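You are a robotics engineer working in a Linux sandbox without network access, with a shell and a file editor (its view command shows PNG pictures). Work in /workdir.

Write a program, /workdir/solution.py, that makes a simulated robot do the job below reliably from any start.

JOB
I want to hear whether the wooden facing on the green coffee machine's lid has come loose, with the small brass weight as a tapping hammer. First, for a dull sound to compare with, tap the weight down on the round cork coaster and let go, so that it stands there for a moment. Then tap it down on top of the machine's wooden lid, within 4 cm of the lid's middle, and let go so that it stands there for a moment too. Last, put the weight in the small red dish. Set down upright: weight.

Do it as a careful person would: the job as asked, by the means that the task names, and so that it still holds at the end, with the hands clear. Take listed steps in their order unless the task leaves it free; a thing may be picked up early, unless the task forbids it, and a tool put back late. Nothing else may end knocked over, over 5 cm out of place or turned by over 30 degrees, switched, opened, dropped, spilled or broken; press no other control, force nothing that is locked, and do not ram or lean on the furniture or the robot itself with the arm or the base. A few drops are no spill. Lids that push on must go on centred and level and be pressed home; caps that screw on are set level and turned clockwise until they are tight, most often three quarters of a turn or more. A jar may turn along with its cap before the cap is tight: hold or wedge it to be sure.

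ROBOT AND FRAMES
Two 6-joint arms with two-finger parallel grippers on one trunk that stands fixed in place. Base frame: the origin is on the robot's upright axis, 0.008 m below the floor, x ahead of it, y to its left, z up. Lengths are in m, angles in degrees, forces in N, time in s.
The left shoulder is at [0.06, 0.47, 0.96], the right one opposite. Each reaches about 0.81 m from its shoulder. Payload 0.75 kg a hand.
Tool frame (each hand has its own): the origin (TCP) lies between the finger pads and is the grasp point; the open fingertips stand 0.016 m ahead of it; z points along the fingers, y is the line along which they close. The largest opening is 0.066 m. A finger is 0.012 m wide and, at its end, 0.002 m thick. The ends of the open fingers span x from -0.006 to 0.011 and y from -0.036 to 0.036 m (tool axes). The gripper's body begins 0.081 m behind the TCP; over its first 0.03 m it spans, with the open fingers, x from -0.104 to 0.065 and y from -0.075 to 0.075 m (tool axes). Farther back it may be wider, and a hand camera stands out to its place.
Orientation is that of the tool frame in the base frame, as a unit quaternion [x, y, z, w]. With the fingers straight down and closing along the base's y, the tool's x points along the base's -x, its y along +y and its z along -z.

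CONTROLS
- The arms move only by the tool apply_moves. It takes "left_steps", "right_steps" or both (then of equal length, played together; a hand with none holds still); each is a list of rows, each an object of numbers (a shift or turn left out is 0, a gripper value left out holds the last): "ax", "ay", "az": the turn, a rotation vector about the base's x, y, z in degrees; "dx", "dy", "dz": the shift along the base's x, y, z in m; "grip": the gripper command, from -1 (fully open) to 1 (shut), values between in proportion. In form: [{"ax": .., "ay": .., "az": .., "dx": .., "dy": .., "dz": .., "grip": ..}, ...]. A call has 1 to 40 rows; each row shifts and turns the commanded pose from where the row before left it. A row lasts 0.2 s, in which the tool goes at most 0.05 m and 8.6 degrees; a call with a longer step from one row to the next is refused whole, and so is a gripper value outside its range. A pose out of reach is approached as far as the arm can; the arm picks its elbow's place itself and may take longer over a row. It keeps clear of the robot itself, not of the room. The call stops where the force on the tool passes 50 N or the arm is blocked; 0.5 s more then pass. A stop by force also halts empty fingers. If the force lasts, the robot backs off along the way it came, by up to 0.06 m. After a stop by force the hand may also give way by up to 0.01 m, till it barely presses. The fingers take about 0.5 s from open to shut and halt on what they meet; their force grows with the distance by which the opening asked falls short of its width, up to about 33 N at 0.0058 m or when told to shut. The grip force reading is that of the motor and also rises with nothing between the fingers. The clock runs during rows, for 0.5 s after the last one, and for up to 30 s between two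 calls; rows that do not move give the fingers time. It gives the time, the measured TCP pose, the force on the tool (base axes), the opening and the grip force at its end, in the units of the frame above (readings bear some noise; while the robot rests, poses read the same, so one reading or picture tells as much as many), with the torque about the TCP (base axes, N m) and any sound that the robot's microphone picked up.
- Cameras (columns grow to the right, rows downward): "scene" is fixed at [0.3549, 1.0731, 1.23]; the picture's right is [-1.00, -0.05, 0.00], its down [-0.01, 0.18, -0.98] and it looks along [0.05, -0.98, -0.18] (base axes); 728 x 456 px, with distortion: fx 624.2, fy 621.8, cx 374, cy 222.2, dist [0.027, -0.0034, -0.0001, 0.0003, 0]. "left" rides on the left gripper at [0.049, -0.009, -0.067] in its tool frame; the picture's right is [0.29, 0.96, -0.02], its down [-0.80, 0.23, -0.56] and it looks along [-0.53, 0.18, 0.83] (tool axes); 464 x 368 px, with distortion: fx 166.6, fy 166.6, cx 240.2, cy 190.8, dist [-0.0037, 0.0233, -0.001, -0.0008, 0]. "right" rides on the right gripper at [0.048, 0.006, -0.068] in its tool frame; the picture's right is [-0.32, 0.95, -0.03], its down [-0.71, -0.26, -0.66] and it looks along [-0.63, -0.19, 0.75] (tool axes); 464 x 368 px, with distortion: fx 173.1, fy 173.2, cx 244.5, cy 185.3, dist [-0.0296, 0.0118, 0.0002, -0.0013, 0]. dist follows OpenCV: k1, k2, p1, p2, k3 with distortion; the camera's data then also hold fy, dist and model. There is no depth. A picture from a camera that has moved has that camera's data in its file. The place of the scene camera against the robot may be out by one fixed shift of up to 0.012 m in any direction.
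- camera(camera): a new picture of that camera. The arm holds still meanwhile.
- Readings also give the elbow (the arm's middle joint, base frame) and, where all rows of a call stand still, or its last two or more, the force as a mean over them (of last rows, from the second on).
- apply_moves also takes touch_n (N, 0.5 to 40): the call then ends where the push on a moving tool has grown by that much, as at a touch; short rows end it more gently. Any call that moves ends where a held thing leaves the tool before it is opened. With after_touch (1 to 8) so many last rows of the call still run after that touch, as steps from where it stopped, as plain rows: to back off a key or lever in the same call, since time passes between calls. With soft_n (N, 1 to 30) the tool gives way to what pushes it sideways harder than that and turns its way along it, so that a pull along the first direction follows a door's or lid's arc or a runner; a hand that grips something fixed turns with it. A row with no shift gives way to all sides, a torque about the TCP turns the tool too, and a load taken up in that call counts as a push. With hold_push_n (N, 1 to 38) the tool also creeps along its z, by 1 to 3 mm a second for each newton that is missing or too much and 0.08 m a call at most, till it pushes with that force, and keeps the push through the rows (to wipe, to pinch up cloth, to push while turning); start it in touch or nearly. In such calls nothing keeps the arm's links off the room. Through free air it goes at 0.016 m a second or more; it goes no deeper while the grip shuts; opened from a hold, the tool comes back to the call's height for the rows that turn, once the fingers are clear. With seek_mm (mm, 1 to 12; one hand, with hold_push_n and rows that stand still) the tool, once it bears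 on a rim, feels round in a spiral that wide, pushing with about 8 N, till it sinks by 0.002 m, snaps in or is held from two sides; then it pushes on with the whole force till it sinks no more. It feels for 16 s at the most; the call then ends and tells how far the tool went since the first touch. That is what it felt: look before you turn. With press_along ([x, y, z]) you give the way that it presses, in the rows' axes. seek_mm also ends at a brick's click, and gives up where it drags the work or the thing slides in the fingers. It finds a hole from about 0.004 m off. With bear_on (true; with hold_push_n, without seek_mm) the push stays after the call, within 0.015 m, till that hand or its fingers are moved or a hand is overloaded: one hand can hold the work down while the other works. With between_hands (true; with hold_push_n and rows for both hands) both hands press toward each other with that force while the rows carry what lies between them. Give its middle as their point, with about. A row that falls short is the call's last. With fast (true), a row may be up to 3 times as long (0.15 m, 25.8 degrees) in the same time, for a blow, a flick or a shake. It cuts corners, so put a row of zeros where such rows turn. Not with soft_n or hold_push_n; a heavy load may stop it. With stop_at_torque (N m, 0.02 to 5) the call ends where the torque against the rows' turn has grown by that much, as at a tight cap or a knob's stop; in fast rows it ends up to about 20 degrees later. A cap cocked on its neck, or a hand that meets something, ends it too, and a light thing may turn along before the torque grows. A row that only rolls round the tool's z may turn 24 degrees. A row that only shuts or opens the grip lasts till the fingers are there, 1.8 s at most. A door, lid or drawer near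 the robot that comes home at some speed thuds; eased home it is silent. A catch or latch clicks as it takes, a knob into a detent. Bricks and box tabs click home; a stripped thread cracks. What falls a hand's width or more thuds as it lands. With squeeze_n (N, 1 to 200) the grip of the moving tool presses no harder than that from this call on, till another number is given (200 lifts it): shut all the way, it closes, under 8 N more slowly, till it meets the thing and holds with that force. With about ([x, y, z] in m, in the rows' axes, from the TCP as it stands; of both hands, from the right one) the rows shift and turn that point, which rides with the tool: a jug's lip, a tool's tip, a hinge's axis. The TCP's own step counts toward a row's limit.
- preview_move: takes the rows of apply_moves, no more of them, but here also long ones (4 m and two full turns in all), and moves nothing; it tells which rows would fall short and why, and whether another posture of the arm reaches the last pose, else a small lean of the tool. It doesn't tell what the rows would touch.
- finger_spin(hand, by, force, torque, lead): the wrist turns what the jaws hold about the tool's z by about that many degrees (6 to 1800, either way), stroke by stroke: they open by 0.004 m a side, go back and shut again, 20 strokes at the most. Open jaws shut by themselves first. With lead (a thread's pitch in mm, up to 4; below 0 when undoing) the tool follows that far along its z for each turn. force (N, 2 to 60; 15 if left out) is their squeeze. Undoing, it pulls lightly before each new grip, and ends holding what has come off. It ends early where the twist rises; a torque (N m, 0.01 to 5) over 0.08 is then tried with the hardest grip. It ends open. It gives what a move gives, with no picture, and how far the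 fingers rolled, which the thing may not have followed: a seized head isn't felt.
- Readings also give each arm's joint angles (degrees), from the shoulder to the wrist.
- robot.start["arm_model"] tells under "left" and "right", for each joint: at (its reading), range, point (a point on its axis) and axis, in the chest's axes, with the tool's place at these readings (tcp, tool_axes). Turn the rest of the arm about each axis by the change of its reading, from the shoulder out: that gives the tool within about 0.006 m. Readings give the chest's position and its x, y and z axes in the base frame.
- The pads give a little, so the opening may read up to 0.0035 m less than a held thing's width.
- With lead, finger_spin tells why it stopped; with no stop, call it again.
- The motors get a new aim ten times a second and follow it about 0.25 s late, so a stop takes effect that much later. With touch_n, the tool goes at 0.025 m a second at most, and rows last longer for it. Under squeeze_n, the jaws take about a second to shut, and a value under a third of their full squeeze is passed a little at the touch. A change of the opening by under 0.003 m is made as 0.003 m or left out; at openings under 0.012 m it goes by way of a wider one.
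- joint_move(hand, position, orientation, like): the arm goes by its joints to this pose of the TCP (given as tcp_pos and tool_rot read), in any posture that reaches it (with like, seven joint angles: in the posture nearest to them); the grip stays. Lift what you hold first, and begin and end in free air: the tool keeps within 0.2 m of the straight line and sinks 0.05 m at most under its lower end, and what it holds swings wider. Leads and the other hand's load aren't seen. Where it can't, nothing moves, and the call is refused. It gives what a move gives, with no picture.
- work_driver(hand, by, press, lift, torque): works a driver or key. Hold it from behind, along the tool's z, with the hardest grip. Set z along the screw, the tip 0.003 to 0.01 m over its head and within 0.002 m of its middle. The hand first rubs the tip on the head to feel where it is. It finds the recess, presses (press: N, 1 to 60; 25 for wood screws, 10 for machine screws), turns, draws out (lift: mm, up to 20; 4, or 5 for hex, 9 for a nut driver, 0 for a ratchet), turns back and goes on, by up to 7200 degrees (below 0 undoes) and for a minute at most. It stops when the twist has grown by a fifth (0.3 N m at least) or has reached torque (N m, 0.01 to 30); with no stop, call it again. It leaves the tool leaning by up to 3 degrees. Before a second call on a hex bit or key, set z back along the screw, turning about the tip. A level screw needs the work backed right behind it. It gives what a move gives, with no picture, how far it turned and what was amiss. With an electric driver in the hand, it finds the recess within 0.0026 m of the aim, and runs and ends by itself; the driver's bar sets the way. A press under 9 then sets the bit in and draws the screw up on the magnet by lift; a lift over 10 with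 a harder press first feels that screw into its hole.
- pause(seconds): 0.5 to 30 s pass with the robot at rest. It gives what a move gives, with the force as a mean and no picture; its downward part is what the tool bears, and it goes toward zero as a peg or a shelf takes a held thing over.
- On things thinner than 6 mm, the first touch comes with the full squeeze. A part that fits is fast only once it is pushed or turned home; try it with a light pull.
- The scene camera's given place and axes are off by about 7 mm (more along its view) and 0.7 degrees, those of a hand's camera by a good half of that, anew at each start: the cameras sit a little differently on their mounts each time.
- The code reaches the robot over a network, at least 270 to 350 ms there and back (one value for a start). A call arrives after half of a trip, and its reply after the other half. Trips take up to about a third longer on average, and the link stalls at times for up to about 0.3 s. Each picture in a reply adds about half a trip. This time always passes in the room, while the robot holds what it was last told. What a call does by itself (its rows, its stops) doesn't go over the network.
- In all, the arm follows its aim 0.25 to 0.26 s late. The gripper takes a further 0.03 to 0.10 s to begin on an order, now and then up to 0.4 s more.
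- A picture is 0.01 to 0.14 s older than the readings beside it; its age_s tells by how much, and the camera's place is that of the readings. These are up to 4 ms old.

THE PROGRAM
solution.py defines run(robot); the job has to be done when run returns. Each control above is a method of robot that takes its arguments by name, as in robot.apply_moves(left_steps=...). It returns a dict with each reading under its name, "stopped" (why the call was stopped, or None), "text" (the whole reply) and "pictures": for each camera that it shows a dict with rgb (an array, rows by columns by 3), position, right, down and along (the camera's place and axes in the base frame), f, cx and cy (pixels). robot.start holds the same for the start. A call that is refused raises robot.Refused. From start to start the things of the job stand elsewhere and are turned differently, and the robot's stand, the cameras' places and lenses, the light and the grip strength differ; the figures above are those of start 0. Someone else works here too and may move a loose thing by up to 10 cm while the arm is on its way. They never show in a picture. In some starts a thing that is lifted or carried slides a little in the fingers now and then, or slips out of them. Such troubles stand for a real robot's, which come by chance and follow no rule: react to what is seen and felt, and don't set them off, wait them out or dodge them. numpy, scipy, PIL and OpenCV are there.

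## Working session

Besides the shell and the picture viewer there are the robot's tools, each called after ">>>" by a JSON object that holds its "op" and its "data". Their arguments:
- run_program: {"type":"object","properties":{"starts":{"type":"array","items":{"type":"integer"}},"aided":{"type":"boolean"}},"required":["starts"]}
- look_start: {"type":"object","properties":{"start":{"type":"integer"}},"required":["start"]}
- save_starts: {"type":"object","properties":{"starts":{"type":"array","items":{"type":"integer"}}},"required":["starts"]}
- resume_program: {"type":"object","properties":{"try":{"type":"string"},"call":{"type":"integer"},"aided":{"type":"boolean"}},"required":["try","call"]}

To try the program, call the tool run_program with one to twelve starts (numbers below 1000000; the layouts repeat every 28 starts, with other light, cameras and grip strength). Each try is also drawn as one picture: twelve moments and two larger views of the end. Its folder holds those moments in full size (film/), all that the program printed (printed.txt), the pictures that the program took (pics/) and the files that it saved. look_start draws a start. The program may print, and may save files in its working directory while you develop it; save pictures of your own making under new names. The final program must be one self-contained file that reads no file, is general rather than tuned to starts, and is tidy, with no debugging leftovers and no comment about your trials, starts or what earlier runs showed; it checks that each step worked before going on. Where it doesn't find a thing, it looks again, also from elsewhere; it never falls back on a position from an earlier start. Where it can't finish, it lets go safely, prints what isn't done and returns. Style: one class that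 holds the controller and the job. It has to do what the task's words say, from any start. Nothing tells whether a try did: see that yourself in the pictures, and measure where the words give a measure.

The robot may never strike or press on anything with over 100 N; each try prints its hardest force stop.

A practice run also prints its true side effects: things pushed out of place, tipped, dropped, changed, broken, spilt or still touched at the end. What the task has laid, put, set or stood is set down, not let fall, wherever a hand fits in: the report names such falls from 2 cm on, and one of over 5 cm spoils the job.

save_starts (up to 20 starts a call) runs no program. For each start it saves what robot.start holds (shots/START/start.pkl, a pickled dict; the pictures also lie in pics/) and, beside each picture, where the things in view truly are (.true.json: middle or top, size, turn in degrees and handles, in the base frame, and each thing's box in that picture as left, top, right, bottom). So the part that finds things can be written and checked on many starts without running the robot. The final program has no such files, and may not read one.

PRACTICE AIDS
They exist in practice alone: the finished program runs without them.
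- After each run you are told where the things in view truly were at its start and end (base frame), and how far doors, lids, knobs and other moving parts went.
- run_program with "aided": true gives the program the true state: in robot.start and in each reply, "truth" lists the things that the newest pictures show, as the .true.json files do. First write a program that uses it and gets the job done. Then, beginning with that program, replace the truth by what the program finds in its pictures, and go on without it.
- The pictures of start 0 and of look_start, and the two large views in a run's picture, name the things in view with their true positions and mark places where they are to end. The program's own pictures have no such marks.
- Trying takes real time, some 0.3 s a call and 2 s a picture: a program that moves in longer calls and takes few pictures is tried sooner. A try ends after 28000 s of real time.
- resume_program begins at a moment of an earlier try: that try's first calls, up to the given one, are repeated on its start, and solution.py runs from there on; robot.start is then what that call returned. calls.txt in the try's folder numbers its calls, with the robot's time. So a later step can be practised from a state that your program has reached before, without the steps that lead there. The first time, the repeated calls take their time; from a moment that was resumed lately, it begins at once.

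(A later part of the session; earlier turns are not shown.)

```bash
cd /workdir && sed -n 1,420p src.py
```

```text
"""Tap the brass weight on the coaster and on the coffee machine's lid, then put it in the dish.

The readings of the arms and cameras are some degrees off, so one Kalman filter estimates their
errors together with the places of the things, from outlines in the pictures.  The lid can only be
reached with a leaning hand and the dish only with a steep one; where no single grip serves both
ends of a move, the weight is stood on the bare counter and taken anew.
"""
from collections import namedtuple
from types import SimpleNamespace

import cv2
import numpy as np
from scipy.ndimage import map_coordinates
from scipy.spatial.transform import Rotation

DEG = np.pi / 180
UP = np.array([0.0, 0.0, 1.0])
HANDS = ("left", "right")
THINGS = ("coaster", "dish", "lid", "weight")


def turn(vector):
    return Rotation.from_rotvec(vector).as_matrix()


def turn_between(first, second):
    return Rotation.from_matrix(second @ first.T).as_rotvec()


def wrap(angle):
    return (angle + np.pi) % (2 * np.pi) - np.pi


def unit(vectors):
    return vectors / (np.linalg.norm(vectors, axis=-1, keepdims=True) + 1e-12)


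def grid(*axes):
    return np.stack(np.meshgrid(*axes, indexing="ij"), -1).reshape(-1, len(axes)).astype(float)


def rings(radius, *heights, count=32):
    angle, z = grid(np.arange(count) * 2 * np.pi / count, heights).T
    return np.c_[radius * np.cos(angle), radius * np.sin(angle), z]


def ramp(value, low, high):
    return np.clip((value - low) / (high - low), 0, 1)


def sample(image, pixels, outside=0.0):
    """The image's values at pixels given as (column, row)."""
    if image.ndim == 3:
        return np.stack([sample(image[..., c], pixels, outside) for c in range(3)], -1)
    return map_coordinates(image, [pixels[..., 1], pixels[..., 0]], order=1, cval=outside)


def tints(colour):
    """Log ratios red/green and green/blue of white-balanced colours; shade leaves them alone."""
    logs = np.log(colour + 0.03)
    return logs[..., 0] - logs[..., 1], logs[..., 1] - logs[..., 2]


def box_distance(points, low, high):
    beyond = np.maximum(np.subtract(low, points), np.subtract(points, high))
    return np.linalg.norm(np.maximum(beyond, 0), axis=-1) + np.minimum(beyond.max(-1), 0)


# Things at their nominal size, as convex parts over a point of the surface that they stand on.
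# The lid's x points to the machine's front, a lying weight's to its knob.  Of the dish, the edge
# of its red inside is seen; the weight's side mirrors that red, so that only its top shows there.
WEIGHT = [rings(0.0113, 0.0005, 0.0195), rings(0.0055, 0.025, 0.030)]
SHAPES = {
    "weight": WEIGHT,
    "weight's top": [rings(0.0113, 0.0195), WEIGHT[1]],
    "lying weight": [part[:, ::-1] + [-0.010, 0, 0.0113] for part in WEIGHT],
    "coaster": [rings(0.0394, 0.0005, 0.0055)],
    "dish": [rings(0.0345, 0.031)],
    "lid": [np.vstack([rings(0.030, 0.228, 0.233) + [0.030, 0, 0],
                       grid([-0.067], [-0.030, 0.030], [0.228, 0.233])]),
            grid([0.055, 0.078], [-0.0135, 0.0135], [0.228, 0.232])],
}
GLEAM = 0.92  # the share of the weight's width that looks brass; its rim mirrors the counter
KNOB_YAWS = np.arange(0, 360, 10) * DEG
SEATS = {"coaster": (0, 0, 0.0055), "dish": (0, 0, 0.006), "lid": (0.010, 0, 0.233),
         "tray": (0.04, 0, 0.016), "counter": (0, 0, 0)}
SEAT_RADIUS = 0.022
# How well a thing must match to count as seen at its known place, and at a new one.
SCORES = {"coaster": (0.4, 0.6), "dish": (0.4, 0.6), "lid": (0.6, 0.8), "weight": (0.15, 0.35)}

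# Boxes in the lid's axes: the machine's head, body and foot, and the room that is left to the
# kettle, its handle and the cartons beside it.
MACHINE = [((-0.215, -0.042, 0.140), (0.078, 0.042, 0.233)), ((-0.215, -0.048, 0), (-0.015, 0.048, 0.227)),
           ((-0.215, -0.048, 0), (0.088, 0.048, 0.018))]
NEIGHBOURS = [((-0.14, 0.08, 0), (0.04, 0.29, 0.225)), ((-0.02, 0.06, 0), (0.07, 0.14, 0.21)),
              ((-0.22, -0.29, 0), (-0.09, -0.16, 0.255))]
ROBOT_STAND = ((-1.0, -1.0, 0.0), (0.18, 1.0, 0.833))
COUNTER_HEIGHT = 0.80  # a loose first guess; the cameras measure it

# The hand, in tool axes.
JOINTS = [0, 1, 3, 4, 5, 6]
OPEN, NARROW = 0.066, 0.033
SQUEEZE = 15
PINCH = np.array([0.003, 0.0, 0.008])
PINCH_HEIGHT = 0.0135
TIPS = np.array([0.004, 0.0, 0.016])
FINGER = [np.vstack([grid([-0.001, 0.009], [0, 0.002], [0.0165]), grid([-0.009, 0.019], [0, 0.020], [-0.028])]),
          np.vstack([grid([-0.009, 0.019], [0, 0.034], [-0.028]), grid([-0.014, 0.024], [0, 0.046], [-0.036, -0.06])])]
FINGER_EDGES = 0.001 * np.array([[(-5.2, 0, -5.5), (-1.3, 0, 16.5)], [(-1.3, 0, 16.5), (8.6, 0, 16.5)],
                                 [(8.6, 1.8, 16.5), (13.4, 10.4, -5.5)],
                                 [(1.3, 0, -20), (5, 0, -6)], [(5, 0, -6), (8.7, 0, -20)]])
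HAND = np.vstack([grid([-0.018, 0.036], [-0.06, -0.035, 0.035, 0.06], [-0.045]),
                  grid([-0.02, 0.03], [-0.075, -0.04, 0, 0.04, 0.075], [-0.06, -0.095]),
                  grid([0.068], [-0.025, 0, 0.025], [-0.075]), grid([0.052], [-0.025, 0, 0.025], [-0.062]),
                  grid([-0.104, -0.06], [-0.025, 0.025], [-0.095, -0.14]),
                  grid([-0.03, 0.03], [-0.03, 0.03], [-0.15, -0.2])])
FINGERTIP = np.vstack([grid([0.004], [0.003], [0.016]), grid([-0.006, 0.016], [0.013], [-0.012])])
FINGERTIPS = {opening: np.vstack([(FINGERTIP + [0, opening / 2, 0]) * [1, side, 1] for side in (1, -1)])
              for opening in (OPEN, NARROW)}
WRIST = 0.2
ARM_LENGTH, REACH = 0.606, 0.602
CRANK = 11.3 * DEG  # the elbow's reading with the arm straight
UNROLLED = 5 * DEG  # less roll of the forearm is taken as none; only so the wrist can pass straight
BEND = 123 * DEG  # of the wrist, short of its stop
LEANS = (-40 * DEG, 48 * DEG)  # beyond these, the gripper's body comes near the counter
HOVER = 0.085
PLAY = np.array([0.12, 0.85, 0.25, 0.0, 0.18, 0.0]) * DEG  # how far a joint's aim leads before it yields
DRIFT = np.array([0.35, 0.04, 0.04, 0.2, 0.06, 0.1]) * DEG  # of the joints' offsets, between two pictures
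PARKED = np.array([0, -19, 90, 0, 109, 0]) * DEG
LOOKOUTS = [((0.34, 0.08, 1.06), 5), ((0.44, 0.15, 1.18), 28), ((0.26, 0.02, 1.05), 25), ((0.32, 0.24, 1.00), 5)]

Stance = namedtuple("Stance", "lean twist", defaults=[0.0])
Grip = namedtuple("Grip", "cost hand stance upright")


class Unfinished(Exception):
    """The job can't go on."""


class NoWay(Unfinished):
    """No grip suits the places where the things were seen."""


class TapTest:
    def __init__(self, robot):
        self.robot = robot
        self.reply = robot.start
        self.arms = {hand: self.make_arm(hand) for hand in HANDS}
        self.white = {}
        self.overviews = []
        self.known = set()
        self.bumps, self.failures = 0, []
        self.fallen = False
        self.start_filter()
        self.expect_standing("counter")

    # ------------------------------------------------------------------ the filter

    def start_filter(self):
        """A thing is (x, y, z, yaw, scale); a camera's error is a shift and a turn."""
        spreads = {"scene": [0.010] * 3 + [0.7 * DEG] * 3, "slack": [0.001] * 6, "edge": [1.0]}
        for hand in HANDS:
            spreads[hand] = [0.0007] * 3 + [0.45 * DEG] * 3
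            spreads[hand + " joints"] = np.array([1.0, 1.0, 1.0, 3.0, 2.5, 3.0]) * DEG
            spreads[hand + " sag"] = np.array([0.01, 1.0, 1.5, 0.01, 6.0, 0.01]) * DEG
        for name in THINGS + ("counter",):
            spreads[name] = [0.3, 0.3, 0.0003, 1.0, 0.012]
        ends = np.cumsum([len(spread) for spread in spreads.values()])
        self.at = {name: np.arange(end - len(spreads[name]), end) for name, end in zip(spreads, ends)}
        self.state = np.zeros(ends[-1])
        self.cov = np.diag(np.concatenate(list(spreads.values())) ** 2)
        for slot, mean, spread in ((2, COUNTER_HEIGHT, 0.04), (4, 1.02, 0.04)):
            shared = [self.at[name][slot] for name in THINGS + ("counter",)]
            self.state[shared] = mean
            self.cov[np.ix_(shared, shared)] += spread ** 2
        self.at["tray"] = self.at["lid"]

    def expect_standing(self, support, trust=1.0):
        """Begin anew with the votes on how the weight rests."""
        self.support, self.form = support, "weight's top" if support == "dish" else "weight"
        self.votes = np.r_[trust, np.zeros(len(KNOB_YAWS))]

    def forget(self, index, mean, spread):
        self.state[index] = mean
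        self.cov[index, :] = self.cov[:, index] = 0
        self.cov[index, index] = np.square(spread)

    def rest_weight(self, support):
        """Tie the weight's height to that of its support."""
        height, link = self.at["weight"][2], np.eye(len(self.state))
        link[height] = 0
        link[height, self.at[support][[2, 4]]] = 1, SEATS[support][2]
        self.state, self.cov = link @ self.state, link @ self.cov @ link.T
        self.cov[height, height] += 0.001 ** 2

    def fuse(self, misfit, index, guess):
        """Robust iterated Kalman update; gives state, covariance, surprise and the misfit left."""
        state = guess.copy()
        for width in (20.0, 3.0, 1.5, 1.5):
            error = misfit(state)
            slope = np.zeros((len(error), len(state)))
            for i in index:
                nudged = state.copy()
                nudged[i] += 1e-5
                slope[:, i] = (misfit(nudged) - error) / 1e-5
            noise = np.diag(1.2 ** 2 * (1 + (error / width) ** 2))
            inverse = np.linalg.inv(slope @ self.cov @ slope.T + noise)
            pull = slope.T @ inverse @ (slope @ (state - self.state) - error)
            state = self.state + self.cov @ pull
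        cov = self.cov - self.cov @ slope.T @ inverse @ slope @ self.cov
        return state, (cov + cov.T) / 2, pull @ self.cov @ pull, misfit(state)

    def thing(self, name):
        return self.state[self.at[name]]

    @staticmethod
    def placed(poses, points):
        """Points of a thing's shape in the base frame, for one pose or many."""
        poses, points = np.asarray(poses)[..., None, :], np.atleast_2d(points)
        cos, sin = np.cos(poses[..., 3]), np.sin(poses[..., 3])
        x, y, z = points.T
        return poses[..., :3] + poses[..., 4:] * np.stack([cos * x - sin * y, sin * x + cos * y, z + 0 * cos], -1)

    def local(self, name, points):
        pose = self.thing(name)
        return (points - pose[:3]) @ turn(UP * pose[3]) / pose[4]

    def seat(self, name):
        return self.placed(self.thing(name), SEATS[name])[0]

    # ------------------------------------------------------------------ kinematics

    def make_arm(self, hand):
        model, chest = self.reply["arm_model"][hand], np.array(self.reply["chest position"])
        return SimpleNamespace(
            at=np.array(model["at"])[JOINTS] * DEG, points=np.array(model["point"])[JOINTS] + chest,
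            axes=unit(np.array(model["axis"])[JOINTS]), tcp=np.array(model["tcp"]) + chest,
            tool=Rotation.from_matrix(np.transpose(model["tool_axes"])).as_matrix(),
            aim=None, play=np.zeros(6), held=None, parked=False)

    def forward(self, hand, joints):
        """The TCP, the tool's axes and the Jacobian at these joint angles."""
        arm = self.arms[hand]
        frame, origin, axes, points = np.eye(3), np.zeros(3), [], []
        for axis, point, step in zip(arm.axes, arm.points, turn(arm.axes * (joints - arm.at)[:, None])):
            axes.append(frame @ axis)
            points.append(frame @ point + origin)
            origin = origin + frame @ (point - step @ point)
            frame = frame @ step
        tcp = frame @ arm.tcp + origin
        return tcp, frame @ arm.tool, np.c_[np.cross(axes, tcp - points), axes].T

    def offsets(self, hand, joints, state):
        """How far the joints truly are from their readings, by calibration and sag."""
        return state[self.at[hand + " joints"]] - self.forward(hand, joints)[2][2] * state[self.at[hand + " sag"]]

    def true_forward(self, hand, joints, state=None):
        return self.forward(hand, joints + self.offsets(hand, joints, self.state if state is None else state))

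    def joints(self, hand):
        """The joint readings, refined by the finer reading of the TCP."""
        joints = np.array(self.reply[hand + "_joint angles"])[JOINTS] * DEG
        tcp, _, jacobian = self.forward(hand, joints)
        shift, error = jacobian[:3], self.reply[hand + "_tcp_pos"] - tcp
        return joints + shift.T @ np.linalg.solve(shift @ shift.T + 1e-3 * np.eye(3), error)

    def tool_point(self, hand, point):
        tcp, axes, _ = self.true_forward(hand, self.joints(hand))
        return tcp + axes @ point

    def bearing(self, hand, place):
        out = place - self.arms[hand].points[1]
        return np.arctan2(out[1], out[0])

    def tool_axes(self, hand, place, stance):
        """The fingers lean from straight down away from the shoulder, then twist about the upright."""
        return turn(UP * (self.bearing(hand, place) + stance.twist)) @ turn([0, np.pi - stance.lean, 0])

    def posture(self, hand, wrist, axes, twisted):
        """Nominal joint angles for this place of the wrist and these tool axes."""
        arm = self.arms[hand]
        out = wrist - arm.points[1]
        rise, fold = np.arcsin(unit(out)[2]), np.arccos(min(np.linalg.norm(out), REACH) / ARM_LENGTH)
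        joints = np.array([self.bearing(hand, wrist) * arm.axes[0, 2], np.pi / 2 - CRANK - rise - fold, CRANK + 2 * fold, 0, 0, 0])
        _, straight, jacobian = self.forward(hand, joints)
        rest = straight.T @ axes
        roll = np.arctan2(rest[1, 2], rest[0, 2]) if twisted else 0.0
        rest = turn(-roll * UP) @ rest
        signs = np.sign((jacobian[3:, 3:] * straight[:, [2, 1, 2]]).sum(0))
        joints[3:] = signs * [roll, np.arctan2(rest[0, 2], rest[2, 2]), np.arctan2(rest[1, 0], rest[1, 1])]
        return joints

    def solve(self, hand, place, stance, point=PINCH):
        """Joint readings at which this point of the tool truly is at that place, or drawn in to the arm's reach."""
        axes, weights = self.tool_axes(hand, place, stance), np.array([1, 1, 1, 0.1, 0.1, 0.02])
        wrist = place - axes @ (point + WRIST * UP)
        out = wrist - self.arms[hand].points[1]
        beyond = max(np.hypot(*out[:2]) - np.sqrt(REACH ** 2 - out[2] ** 2), 0) * unit(out * [1, 1, 0])
        joints = self.posture(hand, wrist - beyond, axes, stance.twist)
        joints -= self.offsets(hand, joints, self.state)

        def settle(free):
            for _ in range(12):
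                tcp, now, jacobian = self.true_forward(hand, joints)
                jacobian[:3] += np.cross(jacobian[3:].T, now @ point).T
                error = np.r_[place - beyond - tcp - now @ point, turn_between(now, axes)] * weights
                slope = jacobian[:, free] * weights[:, None]
                step = np.linalg.solve(slope.T @ slope + 1e-6 * np.eye(len(free)), slope.T @ error)
                joints[free] += step * min(1, 0.05 / (np.abs(step).max() + 1e-12))
                if np.abs(step).max() < 1e-5:
                    break

        if stance.twist:
            settle([0, 1, 2, 3, 4, 5])
        roll, reading = joints[3] * (stance.twist and abs(joints[3]) > UNROLLED + 2 * DEG), self.joints(hand)[3]
        joints[3] = reading if abs(roll - reading) < (2 * DEG if roll else UNROLLED) else roll
        settle([0, 1, 2, 4, 5])
        joints[4] = np.clip(joints[4], -BEND, BEND)
        return joints

    # ------------------------------------------------------------------ motion

    def take_aim(self, hand):
        """Make the commanded pose known by commanding the present one."""
        arm, joints = self.arms[hand], self.joints(hand)
        tcp, axes, _ = self.forward(hand, joints)
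        self.reply = self.robot.joint_move(hand=hand, position=tcp.tolist(), like=np.insert(joints / DEG, 2, 0).tolist(),
                                           orientation=Rotation.from_matrix(axes).as_quat().tolist())
        arm.aim, arm.play = joints, np.zeros(6)

    def send(self, hand, rows):
        """Run rows; False where the arm was stopped or fell short."""
        for first in range(0, len(rows), 40):
            self.reply = self.robot.apply_moves(**{hand + "_steps": rows[first:first + 40]})
            if self.reply["stopped"] or "out of reach" in self.reply["text"]:
                return False
        return True

    def drive(self, hand, joints, pace=0.03):
        """Move straight in joint space, leading each joint by its friction."""
        arm = self.arms[hand]
        if arm.aim is None:
            self.take_aim(hand)
        start = self.joints(hand)
        change = joints - start
        lead = np.where(np.abs(change) > 0.06 * DEG, np.sign(change) * PLAY, arm.play)
        first = arm.aim + lead - arm.play
        last = first + change
        last[2], last[5] = max(last[2], 15 * DEG), joints[5]
        last[3] *= abs(joints[3]) > UNROLLED
        sketch = [self.forward(hand, q) for q in np.linspace(first, last, 9)]
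        length = 8 * max(max(np.linalg.norm(b[0] - a[0]) / pace, np.linalg.norm(turn_between(a[1], b[1])) / (7 * DEG))
                         for a, b in zip(sketch, sketch[1:]))
        speeds = np.r_[0.5, np.ones(int(length)), 0.5] if length > 0.3 else np.ones(1)
        shares = np.r_[0, np.cumsum(speeds) / speeds.sum()]
        poses = [self.forward(hand, q) for q in [arm.aim, *(first + shares[:, None] * (last - first)), last]]
        rows = [dict(zip(("dx", "dy", "dz", "ax", "ay", "az"), np.r_[b[0] - a[0], turn_between(a[1], b[1]) / DEG].tolist()))
                for a, b in zip(poses, poses[1:])]
        arm.parked = False
        if not self.send(hand, rows):
            self.send(hand, [{"dz": 0.015}] * 3)
            arm.aim = None
            self.bumps += arm.held is None or self.feel_weight(hand)
            return False
        arm.aim, arm.play = last, np.clip(lead + joints - self.joints(hand), -PLAY, PLAY)
        return True

    def set_jaws(self, hand, opening, **options):
        rows = [{"grip": float(1 - 2 * opening / OPEN)}] + [{"dx": 0.0}] * 3
        self.reply = self.robot.apply_moves(**{hand + "_steps": rows}, **options)
        return self.reply[hand + "_width"]

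    def clearance(self, points):
        """How far these points keep from the counter, the robot's stand, the machine and the dish."""
        x, y, z = np.moveaxis(self.local("dish", points), -1, 0)
        return np.min([points[..., 2] - self.thing("counter")[2], box_distance(points, *ROBOT_STAND),
                       box_distance(np.stack([np.hypot(x, y), z], -1), (-1, -1), (0.042, 0.034)),
                       *(box_distance(self.local("lid", points), *box) for box in MACHINE)])

    def leeway(self, points):
        """How far these points keep from the machine's neighbours."""
        points = self.local("lid", points)
        return np.min([box_distance(points, *box) for box in NEIGHBOURS])

    def room(self, hand, joints):
        tcp, axes, _ = self.true_forward(hand, joints)
        points = tcp + np.vstack([HAND, FINGERTIPS[OPEN]]) @ axes.T
        return min(self.clearance(points), self.leeway(points))

    def route(self, hand, start, goal, cut=0.0, radius=1.0, rise=0.0):
        """Joint angles along a way that goes up first and down last, and the least room on it.

        Its corner over the lower end may be cut, and its top drawn in to a radius and raised.
        """
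        shoulder, ends = self.arms[hand].points[1], [self.true_forward(hand, joints)[:2] for joints in (start, goal)]
        top, way = max((tcp for tcp, _ in ends), key=lambda tcp: tcp[2]), [start]
        for tcp, axes in ends:
            out = unit((tcp - shoulder) * [1, 1, 0])
            via = np.r_[(shoulder + out * min(radius, (tcp - shoulder) @ out))[:2], top[2] + rise]
            if np.linalg.norm(via - tcp) > 0.03:
                stance = Stance(np.arctan2(axes[:, 2] @ out, -axes[2, 2]))
                way.append(self.solve(hand, via + cut * (top - via), stance, np.zeros(3)))
        way.append(goal)
        return way[1:], min(self.room(hand, q) for a, b in zip(way, way[1:]) for q in np.linspace(a, b, 15))

    def choose_route(self, hand, goal):
        """The weight is carried high no farther than it must; ways are drawn in where room is short."""
        start, routes = self.joints(hand), []
        for cut in (0.6, 0.45, 0.3) if self.arms[hand].held is not None else ():
            way, least = self.route(hand, start, goal, cut=cut)
            if least > 0.04:
                return way
        wanted = min(0.04, self.room(hand, start) - 0.004, self.room(hand, goal) - 0.004)
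        for radius, rise in ((1.0, 0.0), (0.55, 0.0), (0.48, 0.02), (0.42, 0.04), (0.34, 0.06)):
            routes.append(self.route(hand, start, goal, radius=radius, rise=rise))
            if routes[-1][1] > wanted:
                break
        return max(routes, key=lambda route: route[1])[0]

    def travel(self, hand, goal):
```

```bash
cd /workdir && sed -n 420,780p src.py
```

```text
    def travel(self, hand, goal):
        pace = 0.04 if self.arms[hand].held is None else 0.03
        return all(self.drive(hand, joints, pace) for joints in self.choose_route(hand, goal))

    def park(self, hand):
        arm = self.arms[hand]
        if not arm.parked and np.abs(self.joints(hand) - PARKED).max() > 5 * DEG:
            if not any(self.travel(hand, PARKED) for _ in range(3)):
                raise Unfinished(f"the {hand} arm is held up")
        arm.parked = True

    def give_room(self, hand):
        self.park(HANDS[1 - HANDS.index(hand)])

    # ------------------------------------------------------------------ cameras

    def snap(self, camera):
        return self.make_view(camera, self.robot.camera(camera=camera)["pictures"][camera])

    def make_view(self, camera, picture):
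        axes = Rotation.from_matrix(np.c_[picture["right"], picture["down"], picture["along"]]).as_matrix()
        view = SimpleNamespace(
            camera=camera, position=np.array(picture["position"], float), axes=axes,
            focal=np.array([picture["f"], picture.get("fy", picture["f"])]), centre=[picture["cx"], picture["cy"]],
            dist=picture.get("dist", np.zeros(5)), rgb=cv2.GaussianBlur(np.float32(picture["rgb"]), (0, 0), 0.7))
        if camera in HANDS:
            view.joints, view.opening = self.joints(camera), self.reply[camera + "_width"]
            tcp, tool, _ = self.forward(camera, view.joints)
            view.mount = tool.T @ (view.position - tcp), tool.T @ axes
        return view

    def true_mount(self, view, state):
        error = state[self.at[view.camera]]
        twist = turn(error[3:])
        return TIPS + twist @ (view.mount[0] + error[:3] - TIPS), twist @ view.mount[1]

    def camera_pose(self, view, state):
        if view.camera not in HANDS:
            error = state[self.at[view.camera]]
            return view.position + error[:3], turn(error[3:]) @ view.axes
        tcp, tool, _ = self.true_forward(view.camera, view.joints, state)
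        position, axes = self.true_mount(view, state)
        slack = state[self.at["slack"]]
        return tcp + tool @ position + slack[:3], turn(slack[3:]) @ tool @ axes

    def project(self, view, points, pose=None):
        position, axes = pose or self.camera_pose(view, self.state)
        local = (points - position) @ axes
        x, y = np.moveaxis(local[..., :2] / np.maximum(local[..., 2:], 0.003), -1, 0)
        k1, k2, p1, p2, k3 = view.dist
        r2 = np.minimum(x * x + y * y, 4.0)
        gain = 1 + r2 * (k1 + r2 * (k2 + r2 * k3)) + 2 * np.clip(p1 * y + p2 * x, -0.02, 0.02)
        return np.stack([x * gain + p2 * r2, y * gain + p1 * r2], -1) * view.focal + view.centre

    def calibrate(self, hand, views):
        """Find where the camera sits against the fingers, from their edges; mostly they are the darker."""
        edges = np.concatenate([FINGER_EDGES, FINGER_EDGES[:, ::-1] * [1, -1, 1]])
        sides = np.repeat([0.5, -0.5], len(FINGER_EDGES))[:, None] * [0, 1, 0]
        points, best = np.linspace(edges[:, 0], edges[:, 1], 7)[1:-1], np.zeros(3)
        for step, wide, deep in ((0.001, 11, 22), (0.00025, 5, 8)):
            across = np.arange(-wide, wide + 1) * step
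            shifts = best + grid(across, across, np.arange(-deep, deep + 1) * step) @ views[0].mount[1].T
            score = 0
            for view in views:
                ends = self.project(view, edges + sides[:, None] * view.opening - best, view.mount)
                inward, grey = 1.5 * unit(ends[:, 1] - ends[:, 0])[:, ::-1] * [-1, 1], view.rgb.mean(-1)
                pixels = self.project(view, points + sides * view.opening - shifts[:, None, None], view.mount)
                inner, outer = sample(grey, pixels + inward), sample(grey, pixels - inward)
                contrast = (outer - inner) / (np.maximum(outer, inner) + 30)
                score = score + np.abs(np.clip(contrast, -0.2, 0.5)).mean((1, 2))
            best = shifts[np.argmax(score)]
        self.state[self.at[hand][:3]] = best

    def prepare(self, view):
        """Balance the colours on the white counter, and mark what the hand itself hides."""
        floor = grid(np.arange(0.26, 0.56, 0.01), np.arange(-0.2, 0.22, 0.01), [self.thing("counter")[2]])
        view.free = np.ones(view.rgb.shape[:2], np.float32)
        if view.camera in HANDS:
            mount, held = self.true_mount(view, self.state), self.arms[view.camera].held
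            for part in FINGER:
                for side in (1, -1):
                    self.blot(view.free, self.project(view, (part + [0, view.opening / 2, 0]) * [1, side, 1], mount), 3)
            if held is not None:
                self.blot(view.free, self.project(view, held.foot + np.vstack(WEIGHT) @ held.axes.T, mount), 8)
        pixels = self.project(view, floor)
        colours = sample(view.rgb, pixels)[sample(view.free, pixels) > 0.99]
        colours = colours[(colours.max(1) < 245) & (colours.min(1) > np.maximum(60, 0.6 * colours.max(1)))]
        if view.camera in self.white:
            colours = colours[np.hypot(*tints(colours / self.white[view.camera])) < 0.12]
        if len(colours) > 60:
            self.white[view.camera] = np.median(colours, 0)
        view.colour = view.rgb / np.float32(self.white.get(view.camera, 160))
        view.tints = tints(view.colour)
        view.bare = np.float32((np.hypot(*view.tints) < 0.18) & (view.colour.min(-1) > 0.4))

    @staticmethod
    def blot(mask, pixels, margin):
        hull = cv2.convexHull(np.int32(np.clip(pixels, -5000, 5000).round()))
        cv2.fillConvexPoly(mask, hull, 0)
        cv2.polylines(mask, [hull], True, 0, 2 * margin)

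    # ------------------------------------------------------------------ finding things

    @staticmethod
    def likeness(name, red, yellow):
        """How well tints suit a thing, from 0 to 1."""
        crimson = ramp(red - 0.5 * np.maximum(yellow, 0), 0.2, 0.4)
        if name == "dish":
            return crimson
        if name == "weight":
            return ramp(yellow - 0.8 * np.abs(red), 0.05, 0.8)
        if name == "machine":
            return ramp(-red, 0.08, 0.2)
        return ramp(red + yellow, 0.25, 0.5) * ramp(red, 0.04, 0.14) * (1 - crimson)

    def coverage(self, view, free, image, points):
        """The image's mean over those of the points that show, and their share."""
        pixels = self.project(view, points)
        shown = sample(free, pixels) > 0.99
        return (sample(image, pixels) * shown).sum(-1) / np.maximum(shown.sum(-1), 1), shown.mean(-1)

    def candidates(self, name):
        """Poses that a thing may have, and what it would rest on."""
        pose = self.thing(name)
        if name in self.known:
            span = np.arange(-0.132, 0.133, 0.004 if name == "lid" else 0.003)
            places = pose[:2] + grid(span, span)
        else:
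            places = grid(np.arange(0.16, 0.8, 0.005), np.arange(-0.42, 0.46, 0.005))
        poses = np.c_[places, np.tile(pose[2:], (len(places), 1))]
        if name != "weight":
            return poses, np.full(len(poses), "counter")
        coaster, dish, lid = (self.local(other, poses[:, :3])[:, :2] for other in THINGS[:3])
        on = {"coaster": np.hypot(*coaster.T) < 0.040, "dish": np.hypot(*dish.T) < 0.022,
              "lid": box_distance(lid, (-0.13, -0.035), (0.07, 0.035)) < 0,
              "tray": box_distance(lid, (0.0, -0.045), (0.085, 0.045)) < 0}
        on["counter"] = ~on["coaster"] & ~on["lid"] & ~on["tray"] & (np.hypot(*dish.T) > 0.040)
        supports = np.repeat(list(on), [chosen.sum() for chosen in on.values()])
        poses = np.vstack([poses[chosen] for chosen in on.values()])
        for support in on:
            poses[supports == support, 2] = self.seat(support)[2]
        return poses, supports

    def search(self, view, free, name):
        """The pose at which the thing's colour best fills its shape and ends at its edge."""
        likeness, height = self.likeness(name, *view.tints), SHAPES[name][0][:, 2].max()
        if name == "weight":
            inner = rings(0.006, 0.012, 0.018, count=6)
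        elif name == "lid":
            inner = grid(np.linspace(-0.058, 0.04, 6), [-0.02, 0, 0.02], [height])
            outer = np.vstack([grid(np.linspace(-0.06, 0.04, 6), [-0.044, 0.044], [height]),
                               grid([-0.078, 0.094], [-0.02, 0, 0.02], [height]), grid([0.07], [-0.03, 0.03], [height])])
        else:
            radius = SHAPES[name][0][:, 0].max()
            inner = np.vstack([rings(0.82 * radius, height, count=16), rings(0.4 * radius, height, count=6)])
            outer = rings(1.25 * radius, height, count=20)
        poses, supports = self.candidates(name)
        likely = self.coverage(view, free, likeness, self.placed(poses, inner[::3] * [0.6, 0.6, 1]))[0] > 0.2
        poses, supports, last = poses[likely], supports[likely], self.thing(name)
        if not len(poses):
            return SimpleNamespace(score=0.0)
        if name == "lid":
            yaws = last[3] + np.arange(-8, 9, 4) * DEG if name in self.known else np.arange(124, 237, 8) * DEG
            poses, supports = np.repeat(poses, len(yaws), 0), np.repeat(supports, len(yaws))
            poses[:, 3] = np.resize(yaws, len(poses))
        if name == "weight":
            middle = self.placed(poses, [0, 0, 0.015])
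            sight = unit(middle - view.position)
            across, halo = unit(np.cross(sight, view.axes[:, 1])), rings(0.022, 0, count=14)
            around = middle + halo[:, :1] * across + halo[:, 1:2] * np.cross(sight, across)
        else:
            around = self.placed(poses, outer)
        filled, shown = self.coverage(view, free, likeness, self.placed(poses, inner))
        spilt, shown_around = self.coverage(view, free, likeness, around)
        score = (filled - spilt) * (np.minimum(shown, shown_around) > (0.6 if name == "weight" else 0.35))
        if name == "weight":
            score *= np.where(supports == "counter", ramp(self.coverage(view, free, view.bare, around)[0], 0.05, 0.25), 1)
        if name in self.known:
            score -= 0.08 * ramp(np.linalg.norm(poses[:, :3] - last[:3], axis=1), 0, 0.03)
        elif name == "lid":
            casing = np.vstack([grid([-0.085, -0.12], [-0.02, 0.02], [0.227]), grid([-0.04, 0.04], [0], [0.15, 0.17])])
            green = self.coverage(view, free, self.likeness("machine", *view.tints), self.placed(poses, casing))[0]
            score *= ramp(green, 0.1, 0.4)
        best = score.argmax()
        self.note("search", name, score[best])
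        return SimpleNamespace(pose=poses[best], support=str(supports[best]), form=name, score=score[best])

    def tell_form(self, view, found):
        """Whether the weight stands or lies, and which way: near and open views vote by its silhouette."""
        forms = ["weight's top" if found.support == "dish" else "weight"] + ["lying weight"] * len(KNOB_YAWS)
        poses = np.tile(found.pose, (len(forms), 1))
        poses[:, 3] = np.r_[0, KNOB_YAWS]
        probe = self.project(view, self.placed(poses[0], [[0, 0, 0.014], [0.001, 0, 0.014], [0, 0.001, 0.014]]))
        slope = (probe[1:] - probe[0]).T / 0.001
        half, slip = (int(min(size * np.linalg.norm(slope, 2), 90)) + 2 for size in (0.022, 0.008))
        _, shown = self.coverage(view, view.free, view.free, self.placed(found.pose, rings(0.018, 0.002, 0.025)))
        if half > 20 and shown == 1:
            brass = np.float32(self.likeness("weight", *view.tints) * view.free)
            patch = cv2.getRectSubPix(brass, (2 * (half + slip) + 1,) * 2, probe[0].tolist())
            for k, (form, pose) in enumerate(zip(forms, poses)):
                mask = np.ones((8 * half + 4,) * 2, np.float32)
                for part in SHAPES[form]:
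                    self.blot(mask, 4 * (self.project(view, self.placed(pose, part * GLEAM)) - probe[0] + half) + 1.5, 0)
                mask = cv2.resize(1 - mask, None, fx=0.25, fy=0.25, interpolation=cv2.INTER_AREA)
                _, match, _, corner = cv2.minMaxLoc(cv2.matchTemplate(patch, mask, cv2.TM_CCOEFF_NORMED))
                pose[:2] += np.linalg.lstsq(slope, np.subtract(corner, slip), rcond=0.2)[0]
                self.votes[k] -= np.log(1.01 - match)
            self.note("form")
        found.form, found.pose = forms[self.votes.argmax()], poses[self.votes.argmax()]

    def outline(self, view, form, pose, state):
        """Points of the thing's shape on its silhouette, their pixels and outward normals."""
        camera = self.camera_pose(view, state)
        drawn = [np.float32(self.project(view, self.placed(pose, part), camera)) for part in SHAPES[form]]
        orders = [cv2.convexHull(pixels, returnPoints=False)[:, 0] for pixels in drawn]
        found = []
        for k, (part, pixels, order) in enumerate(zip(SHAPES[form], drawn, orders)):
            loop = np.r_[order, order[0]]
            run = np.r_[0, np.cumsum(np.linalg.norm(np.diff(pixels[loop], axis=0), axis=1))]
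            marks = np.linspace(0, run[-1], 12 if k else 36, endpoint=False)
            points, ahead = (np.stack([np.interp(marks + step, run, c) for c in part[loop].T], -1)
                             for step in (0, run[-1] / 500))
            here, there = (self.project(view, self.placed(pose, p), camera) for p in (points, ahead))
            for row in zip(points, here, unit(there - here)[:, ::-1] * [1, -1]):
                if all(cv2.pointPolygonTest(drawn[j][orders[j]], row[1].tolist(), True) < -2
                       for j in range(len(drawn)) if j != k):
                    found.append(row)
        return [np.array(column) for column in zip(*found)]

    def edges(self, view, free, form, pose, state, reach):
        """Where the thing's colour ends along each normal of its outline, up to reach metres off."""
        points, pixels, normals = self.outline(view, form, pose, state)
        depth = (self.placed(pose, points) - view.position) @ view.axes[:, 2]
        span = np.clip(reach * view.focal[0] / np.maximum(depth, 0.03), 3.5, 16)
        track = pixels[:, None] + (span[:, None] * np.linspace(-1, 1, 41))[..., None] * normals[:, None]
        colours = sample(view.colour, track)
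        mix = {"coaster": (1, 1), "dish": (1, 0), "lid": (1.5, 0.3)}.get(form, (-0.5, 1))

        def tint(colour):
            return np.stack(tints(colour), -1) @ mix

        inner, outer = np.median(colours[:, :10], 1), np.median(colours[:, -10:], 1)
        contrast = tint(inner) - tint(outer)
        excess = (tint(colours) - tint((inner + outer) / 2)[:, None]) / np.maximum(contrast, 0.05)[:, None]
        last = np.cumsum(np.clip(excess, -0.3, 0.3), 1).argmax(1)
        good = (contrast > 0.15) & (last > 4) & (last < 35) & (sample(free, track).min(1) > 0.99)
        rows = np.flatnonzero(good)
        return points[rows], (track[rows, last[rows]] + track[rows, last[rows] + 1]) / 2, normals[rows]

    def sight(self, view, name):
        """Look for one thing in a picture and fuse its outline; True where it was seen."""
        free, slots = view.free.copy(), self.at[name]
        if name != "weight" and "weight" in self.known:
            self.blot(free, self.project(view, self.placed(self.thing("weight"), np.vstack(SHAPES[self.form]))), 2)
        found, (needed, convincing) = self.search(view, free, name), SCORES[name]
        if found.score < needed:
            return False
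        unchanged = name in self.known
        if name == "weight":
            self.tell_form(view, found)
            unchanged = unchanged and (found.support, found.form) == (self.support, self.form)
        if unchanged:
            found.pose[3] = self.thing(name)[3] + wrap(found.pose[3] - self.thing(name)[3])
        own = [view.camera] + ([view.camera + " joints", view.camera + " sag", "slack"] if view.camera in HANDS else [])
        index = np.concatenate([self.at[key] for key in own + [name, "edge"]])
        self.forget(self.at["edge"], 0, 0.5)
        before = self.state.copy(), self.cov.copy()
        tolerance = max(1.2, 0.0014 * view.focal[0] / np.linalg.norm(found.pose[:3] - view.position))
        for moved in [False] * unchanged + [True] * bool(found.score > convincing):
            if moved:
                self.forget(slots[[0, 1, 3]], found.pose[[0, 1, 3]], [0.1, 0.1, 0.3])
                if name == "weight":
                    self.rest_weight(found.support)
            state = self.state.copy()
            state[slots] = found.pose
            for reach in (0.008, 0.004):
                points, pixels, normals = self.edges(view, free, found.form, state[slots], state, reach)
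                if len(points) < (17 if moved and name == "lid" else 12):
                    break

                def misfit(x):
                    drawn = self.project(view, self.placed(x[slots], points), self.camera_pose(view, x))
                    return ((drawn - pixels) * normals).sum(1) + x[self.at["edge"]]

                state, cov, surprise, left = self.fuse(misfit, index, state)
            else:
                self.note("fit", name, view, pixels, moved, surprise, left, state)
                if surprise < 20 and np.median(np.abs(left)) < tolerance:
                    self.state, self.cov = state, cov
                    self.known.add(name)
                    if name == "weight":
                        self.support, self.form = found.support, found.form
                    return True
        self.state, self.cov = before
        in_place = unchanged and np.linalg.norm(found.pose[:2] - self.thing(name)[:2]) < 0.008
        return in_place and name != "weight" and found.score > convincing

    def study(self, view, names=THINGS):
        """Fuse what a picture shows of these things; gives the names of those seen."""
        self.forget(self.at["slack"], 0, [0.0005] * 3 + [0.15 * DEG] * 3)
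        if view.camera in HANDS:
            index = self.at[view.camera + " joints"]
            self.cov[index, index] += DRIFT ** 2
        self.prepare(view)
        self.note("view", view)
        carrying = any(arm.held is not None for arm in self.arms.values())
        skipped = {"weight": carrying, "lid": view.camera not in HANDS}
        seen = {name for name in names if not skipped.get(name) and self.sight(view, name)}
        self.note("studied", view, seen)
        return seen

    def look(self, camera):
        return self.study(self.snap(camera))

    def overlook(self, hand, place, lean):
        """Take a picture from this place (y counts toward the hand's own side)."""
        self.give_room(hand)
        side = np.sign(self.arms[hand].points[1, 1])
        self.travel(hand, self.solve(hand, np.multiply(place, [1, side, 1]), Stance(lean * DEG)))
        self.reply = self.robot.pause(seconds=0.5)
        return self.snap(hand)

    def survey(self):
        """Calibrate both hand cameras and find the things."""
        first = {camera: self.make_view(camera, picture) for camera, picture in self.robot.start["pictures"].items()}
        self.study(first["scene"])
        for hand in HANDS[::-1]:
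            views = [self.overlook(hand, (0.27, 0.16, 1.16), 5)]
            self.set_jaws(hand, NARROW)
            views.append(self.snap(hand))
            self.set_jaws(hand, OPEN)
            views.append(self.overlook(hand, (0.39, 0.12, 1.20), 32))
            self.calibrate(hand, views + [first[hand]])
            self.overviews += views[::2]
        self.known = set().union(*[self.study(view, ("coaster", "dish", "weight")) for view in self.overviews])
        for view in sorted(self.overviews, key=lambda view: -self.search(view, view.free, "lid").score):
            self.study(view, ["lid"])
        for name in THINGS:
            self.find(name)

    def find(self, name):
        """Look for a thing from one place after another, unless it is known where it is."""
        hands = sorted(HANDS, key=lambda hand: (self.arms[hand].held is None, self.arms[hand].parked))
        if name not in self.known:
            self.look(hands[0])
        for hand in hands:
            for place, lean in LOOKOUTS:
                if name not in self.known:
                    self.study(self.overlook(hand, place, lean))
        if name not in self.known and name not in self.look("scene"):
            raise Unfinished(f"the {name} is not to be seen")

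    def inspect(self):
        """Look at the weight from two sides: from one, it may seem to stand though it lies."""
        foot = self.thing("weight")[:3]
        hand = min(HANDS, key=lambda hand: np.linalg.norm(foot - self.arms[hand].points[1]) + 0.1 * self.arms[hand].parked)
        self.give_room(hand)
        for side in (-0.07, 0.07):
            place = foot + turn(UP * self.bearing(hand, foot)) @ [-0.01, side, 0.055]
            for joints in (self.solve(hand, place, Stance(lean * DEG)) for lean in (25, 10, 45)):
                if self.room(hand, joints) > 0.015 and self.travel(hand, joints):
```

```bash
cd /workdir && sed -n 780,1100p src.py
```

```text
                if self.room(hand, joints) > 0.015 and self.travel(hand, joints):
                    self.look(hand)
                    break
        self.fallen = False

    # ------------------------------------------------------------------ planning

    def slant(self, hand, place, stance):
        """The way in to a place, for each metre of height."""
        heading = self.bearing(hand, place) + stance.twist
        return UP - np.tan(stance.lean / 2) * np.array([np.cos(heading), np.sin(heading), 0])

    def finger_room(self, hand, foot, stance, opening):
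        """How far the fingertips keep from things beside the weight."""
        return self.clearance(foot + 0.02 * UP + (FINGERTIPS[opening] - PINCH) @ self.tool_axes(hand, foot, stance).T)

    def awkwardness(self, hand, foot, stance, support):
        """What speaks against holding the weight there in this stance: stretch and tight room."""
        axes = self.tool_axes(hand, foot, stance)
        tcp = foot + PINCH_HEIGHT * UP - axes @ PINCH
        wrist = tcp - WRIST * axes[:, 2]
        stretch = np.linalg.norm(wrist - self.arms[hand].points[1])
        if stretch > REACH or (support == "dish" and abs(stance.lean) > 27 * DEG):
            return np.inf
        way = np.linspace(0, HOVER, 3)[:, None] * self.slant(hand, foot, stance)
        roll, bend, spin = np.abs([self.posture(hand, wrist + up, axes, stance.twist)[3:] for up in way[::2]]).T / DEG
        if max(roll) > 100 or max(spin) > 160 or max(bend) > 120 or (stance.twist and min(bend) < 22):
            return np.inf
        swept = tcp + HAND @ axes.T + way[:, None]
        room, leeway = self.clearance(swept), self.leeway(swept)
        if room < 0.003 or leeway < -0.06:
            return np.inf
        cramped = support != "dish" and self.finger_room(hand, foot, stance, NARROW) < 0.003
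        shortfalls = np.maximum([stretch - 0.585, 0.03 - room, 2 * (0.015 - leeway)], 0) / 0.008
        return (shortfalls @ shortfalls + 20 * cramped + ((abs(stance.lean) / DEG - 22) / 20) ** 2
                + (stance.lean < 0) + bool(stance.twist) * (6 + abs(stance.twist)))

    def grips(self, hand, foot, support, form, twists=(0,)):
        """Ways to take the weight there, each with the lean at which it is then set down.

        A lying weight is tilted till it falls back on its foot; where no hand can take it so, it
        is first carried as it lies to a place nearer to a shoulder.
        """
        lying = form == "lying weight"
        options = [(Stance(lean, twist * DEG), lean, 80 * lying) for lean in np.arange(0, 57, 2) * DEG for twist in twists]
        for side, lean in grid([1, -1], np.arange(16, 51, 4) * DEG) if lying else ():
            twist = wrap(self.thing("weight")[3] - self.bearing(hand, foot) + np.pi * (side > 0))
            upright = side * (lean - np.pi / 2)
            last = np.clip(upright, *LEANS)
            options.append((Stance(side * lean, twist * (abs(twist) > 12 * DEG)), last, ((upright - last) / (6 * DEG)) ** 2))
        for stance, upright, extra in options:
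            cost = self.awkwardness(hand, foot, stance, support) + 0.3 * self.arms[hand].parked + extra
            for tried, place, penalty in self.failures:
                alike = hand == tried.hand and np.allclose(stance, tried.stance, atol=7 * DEG)
                if alike and np.linalg.norm(foot - place) < 0.02:
                    cost += penalty
            if np.isfinite(cost):
                yield Grip(cost, hand, stance, upright)

    def best_grip(self, grips, seat, support):
        """The grip that serves best for setting the weight down there, with its whole cost."""
        extra = {(hand, lean): self.awkwardness(hand, seat, Stance(lean), support)
                 for hand, lean in {(grip.hand, grip.upright) for grip in grips}}
        return min((grip._replace(cost=grip.cost + extra[grip.hand, grip.upright]) for grip in grips),
                   default=Grip(np.inf, None, None, None))

    def bare_spots(self):
        for spot in grid(np.arange(0.28, 0.47, 0.035), np.arange(-0.21, 0.22, 0.035), [self.thing("counter")[2]]):
            points = spot + np.vstack([rings(radius, 0, count=12) for radius in (0.015, 0.035, 0.055)])
            bare = np.any([sample(view.bare * view.free, self.project(view, points)) > 0.99 for view in self.overviews], 0)
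            if bare.mean() > 0.97 and min(np.linalg.norm(self.local(name, spot)) for name in ("coaster", "dish")) > 0.08:
                yield spot

    def drawback(self, spot):
        """What speaks against a spot for changing the grip: a long carry, the counter's edge, the dish."""
        carry, to_dish = (np.hypot(*self.local(name, spot)[:2]) for name in ("weight", "dish"))
        return 8 * carry + 1.5 * ramp(spot[0], 0.35, 0.28) + 4 * ramp(to_dish, 0.17, 0.08)

    def plan(self, grips, target):
        """Which of these grips to use, and where to go with it: to the target, or first to the counter."""
        seat, goal = self.seat(target), target
        grip = self.best_grip(grips, seat, target)
        dangling = any(arm.held is not None and arm.held.by_knob for arm in self.arms.values())
        if dangling or self.form == "lying weight":
            grip = grip._replace(cost=np.inf)
        for spot in self.bare_spots() if grip.cost > 12 else ():
            first = self.best_grip(grips, spot, "counter")
            if first.cost + 5 + self.drawback(spot) < grip.cost:
                far = self.form == "lying weight" and 40 * np.linalg.norm(spot - self.arms[first.hand].points[1])
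                onward = [other for hand in HANDS for other in self.grips(hand, spot, "counter", "weight")]
                cost = first.cost + 5 + far + self.drawback(spot) + self.best_grip(onward, seat, target).cost
                if cost < grip.cost:
                    grip, goal = first._replace(cost=cost), "counter"
                    self.forget(self.at["counter"][:2], spot[:2], 0.001)
        if not np.isfinite(grip.cost):
            raise NoWay(f"no hand can take the weight to the {target}")
        self.note("plan", goal, grip)
        return grip, goal

    # ------------------------------------------------------------------ the job

    def carrier(self):
        """The hand that holds the weight; one that has lost it is opened."""
        for hand, arm in self.arms.items():
            if arm.held is not None and not self.feel_weight(hand):
                print("The weight slipped out of the fingers.")
                arm.held, self.fallen = None, True
                self.expect_standing("counter", 0.2)
                self.withdraw(hand, 0.03)
                self.set_jaws(hand, OPEN)
        return next((hand for hand, arm in self.arms.items() if arm.held is not None), None)

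    def feel_weight(self, hand):
        """Whether the hand still holds the weight; one that has slid down to its knob hangs lower."""
        held, width = self.arms[hand].held, self.reply[hand + "_width"]
        if width < 0.016 and not held.by_knob:
            held.by_knob = True
            held.foot -= 0.02 * held.axes[:, 2]
        return width > 0.002

    def approach(self, hand, name, where, stance, point, heights):
        """Come down over a thing, looking at each height; False where it is lost or has changed."""
        form = self.form
        for height in heights:
            place = where()
            joints = self.solve(hand, place + height * self.slant(hand, place, stance), stance, point)
            if not (self.travel(hand, joints) if height == HOVER else self.drive(hand, joints, 0.015)):
                return False
            if self.arms[hand].held is not None and not self.feel_weight(hand):
                return False
            if name not in self.look(hand) | {"counter"} and height < HOVER and name not in self.look(hand):
                if name == "weight" or height > 0.04:
                    self.known.discard(name)
                    return False
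            if np.linalg.norm(where() - place) > max(0.008, height / 4) or self.form != form:
                return False
        return True

    def withdraw(self, hand, height):
        """Back off the way the hand came in; the weight goes straight up, over its support, if there is room."""
        tcp, axes, _ = self.true_forward(hand, self.joints(hand))
        place = tcp + axes @ PINCH
        twist = wrap(np.arctan2(-axes[0, 1], axes[1, 1]) - self.bearing(hand, place))
        stance = Stance(np.arctan2(-axes[2, 0], -axes[2, 2]), twist * (abs(twist) > 11 * DEG))
        back, up = (self.solve(hand, place + height * way, stance) for way in (self.slant(hand, place, stance), UP))
        straight = self.arms[hand].held is not None and self.room(hand, up) > min(0.025, self.room(hand, back) - 0.002)
        self.drive(hand, up if straight else back, 0.015)

    def pick(self, grip):
        """Take the weight by its body; False where that did not work."""
        _, hand, stance, upright = grip
        lying = upright != stance.lean

        def where():
            return self.thing("weight")[:3] + PINCH_HEIGHT * UP

        def miss():
            return np.linalg.norm(where() - self.tool_point(hand, PINCH))

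        self.give_room(hand)
        if not self.approach(hand, "weight", where, stance, PINCH, (HOVER, 0.05, 0.03)):
            return False
        if self.finger_room(hand, self.thing("weight")[:3], stance, OPEN) < 0.006:
            self.set_jaws(hand, NARROW)
        if not self.approach(hand, "weight", where, stance, PINCH, (0.012,)):
            return False
        for k, height in enumerate((0.004, 0.001, 0, 0, 0, 0, 0, 0)):
            if not self.drive(hand, self.solve(hand, where() + height * UP, stance)):
                return False
            self.note("pinch", hand, where() - self.tool_point(hand, PINCH))
            if miss() > 0.008 + 3 * height:
                self.bumps += 1
                return False
            if miss() < 0.002 + 0.0003 * k:
                if "weight" not in self.look(hand) or miss() > 0.012:
                    return False
                if miss() < 0.003 + 0.0003 * k:
                    break
        else:
            return False
        if not 0.017 < self.set_jaws(hand, 0, squeeze_n=SQUEEZE) < 0.028:
            self.set_jaws(hand, NARROW)
            return False
        tcp, axes, _ = self.true_forward(hand, self.joints(hand))
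        pose = self.thing("weight")
        foot, top = self.placed(pose, [[-0.010, 0, 0.0113], [0.010, 0, 0.0113]] if lying else [[0, 0, 0], UP])
        up = unit((top - foot) @ axes * [1, 0, 1])
        self.arms[hand].held = SimpleNamespace(foot=(foot - tcp) @ axes * [1, 0, 1], stance=Stance(upright),
                                               axes=np.c_[np.cross([0, 1, 0], up), [0, 1, 0], up], by_knob=False)
        self.known.discard("weight")
        return True

    def touch_down(self, hand, name):
        """Lower the weight in small steps till it comes no lower, then take the push off."""
        arm, seat = self.arms[hand], self.seat(name)
        heights, leads = [], []
        for _ in range(30):
            heights.append(self.tool_point(hand, arm.held.foot)[2] - seat[2])
            leads.append(arm.aim - self.joints(hand))
            self.note("down", hand, self.tool_point(hand, arm.held.foot) - seat)
            if heights[-1] < -0.015 or not self.feel_weight(hand):
                break
            count = 3 if heights[-1] < 0.005 else 6
            if len(heights) > count and heights[-1 - count] - heights[-1] < 0.002:
                excess = leads[-1] - leads[-1 - count]
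                play, arm.play = arm.play, -np.sign(excess) * PLAY
                eased = self.drive(hand, self.joints(hand) - excess)
                arm.play = play
                return eased and heights[-1] < 0.017
            height = heights[-1] - 0.003
            place = seat + height * UP + max(height - 0.006, 0) * (self.slant(hand, seat, arm.held.stance) - UP)
            if not self.drive(hand, self.solve(hand, place, arm.held.stance, arm.held.foot)):
                break
        return False

    def set_down(self, hand, name):
        """Stand the held weight on a thing, let go and see that it stays there."""
        arm = self.arms[hand]
        held = arm.held
        if not (self.approach(hand, name, lambda: self.seat(name), held.stance, held.foot, (HOVER, 0.05, 0.022))
                and self.touch_down(hand, name)):
            self.withdraw(hand, 0.04)
            return False
        self.forget(self.at["weight"][:2], self.tool_point(hand, held.foot)[:2], 0.003)
        self.rest_weight(name)
        self.known.add("weight")
        self.fallen = self.form == "lying weight"
        self.expect_standing(name, 0.2 if self.fallen else 1.0)
        rest = self.support, self.form
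        self.set_jaws(hand, NARROW)
        arm.held = None
        self.withdraw(hand, 0.06)
        self.set_jaws(hand, OPEN)
        self.reply = self.robot.pause(seconds=1.5)
        if "weight" not in self.look(hand):
            self.known.discard("weight")
            self.find("weight")
        offset = np.linalg.norm(self.thing("weight")[:3] - self.seat(name))
        return (self.support, self.form) == rest and offset < SEAT_RADIUS

    def fetch(self, target):
        """Try once to take the weight up, with a grip that leads to the target."""
        self.find("weight")
        if self.fallen:
            self.inspect()
        foot, bumps = self.thing("weight")[:3], self.bumps
        grips = [grip for hand in HANDS for grip in self.grips(hand, foot, self.support, self.form, range(-90, 91, 30))]
        grip, _ = self.plan(grips, target)
        if self.pick(grip):
            self.withdraw(grip.hand, 0.07)
            return
        self.failures.append((grip, foot, np.inf if self.bumps > bumps else 1.5))
        self.withdraw(grip.hand, 0.04)
        self.set_jaws(grip.hand, OPEN)

    def deliver(self, hand, target):
        """Try once to set the held weight down; True where it then stands on the target."""
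        _, goal = self.plan([Grip(0, hand, None, self.arms[hand].held.stance.lean)], target)
        return self.set_down(hand, goal) and goal == target

    def bring(self, target):
        """Take the weight from wherever it is and stand it on the target."""
        self.bumps, doubts = 0, 0
        for _ in range(24):
            hand = self.carrier()
            if self.bumps > 5:
                raise Unfinished("something is in the arm's way")
            try:
                if target not in self.known:
                    self.find(target)
                elif hand is None:
                    self.fetch(target)
                elif self.deliver(hand, target):
                    return
            except NoWay:
                doubts += 1
                if doubts > 2:
                    raise
                self.known -= {target, "weight"}
                self.fallen = hand is None
        raise Unfinished(f"the weight did not get to the {target}")

    def let_go(self):
        """Put the weight, if it is still held, on the nearest bare spot of the counter."""
        hand = self.carrier()
        if hand:
            stance = self.arms[hand].held.stance
            for spot in sorted(self.bare_spots(), key=lambda spot: self.awkwardness(hand, spot, stance, "counter"))[:3]:
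                if self.carrier():
                    self.forget(self.at["counter"][:2], spot[:2], 0.001)
                    self.set_down(hand, "counter")

    def run(self):
        steps = ["coaster", "lid", "dish"]
        try:
            self.survey()
            while steps:
                self.bring(steps[0])
                print(f"Set down and let go: {steps.pop(0)}.")
        except (Unfinished, self.robot.Refused) as trouble:
            print(f"Not done: {', '.join(steps)} ({trouble}).")
        try:
            self.let_go()
            for hand in HANDS:
                self.park(hand)
        except (Unfinished, self.robot.Refused) as trouble:
            print(f"The hands are not parked ({trouble}).")

    def note(self, *facts):
        pass


def run(robot):
    TapTest(robot).run()
```

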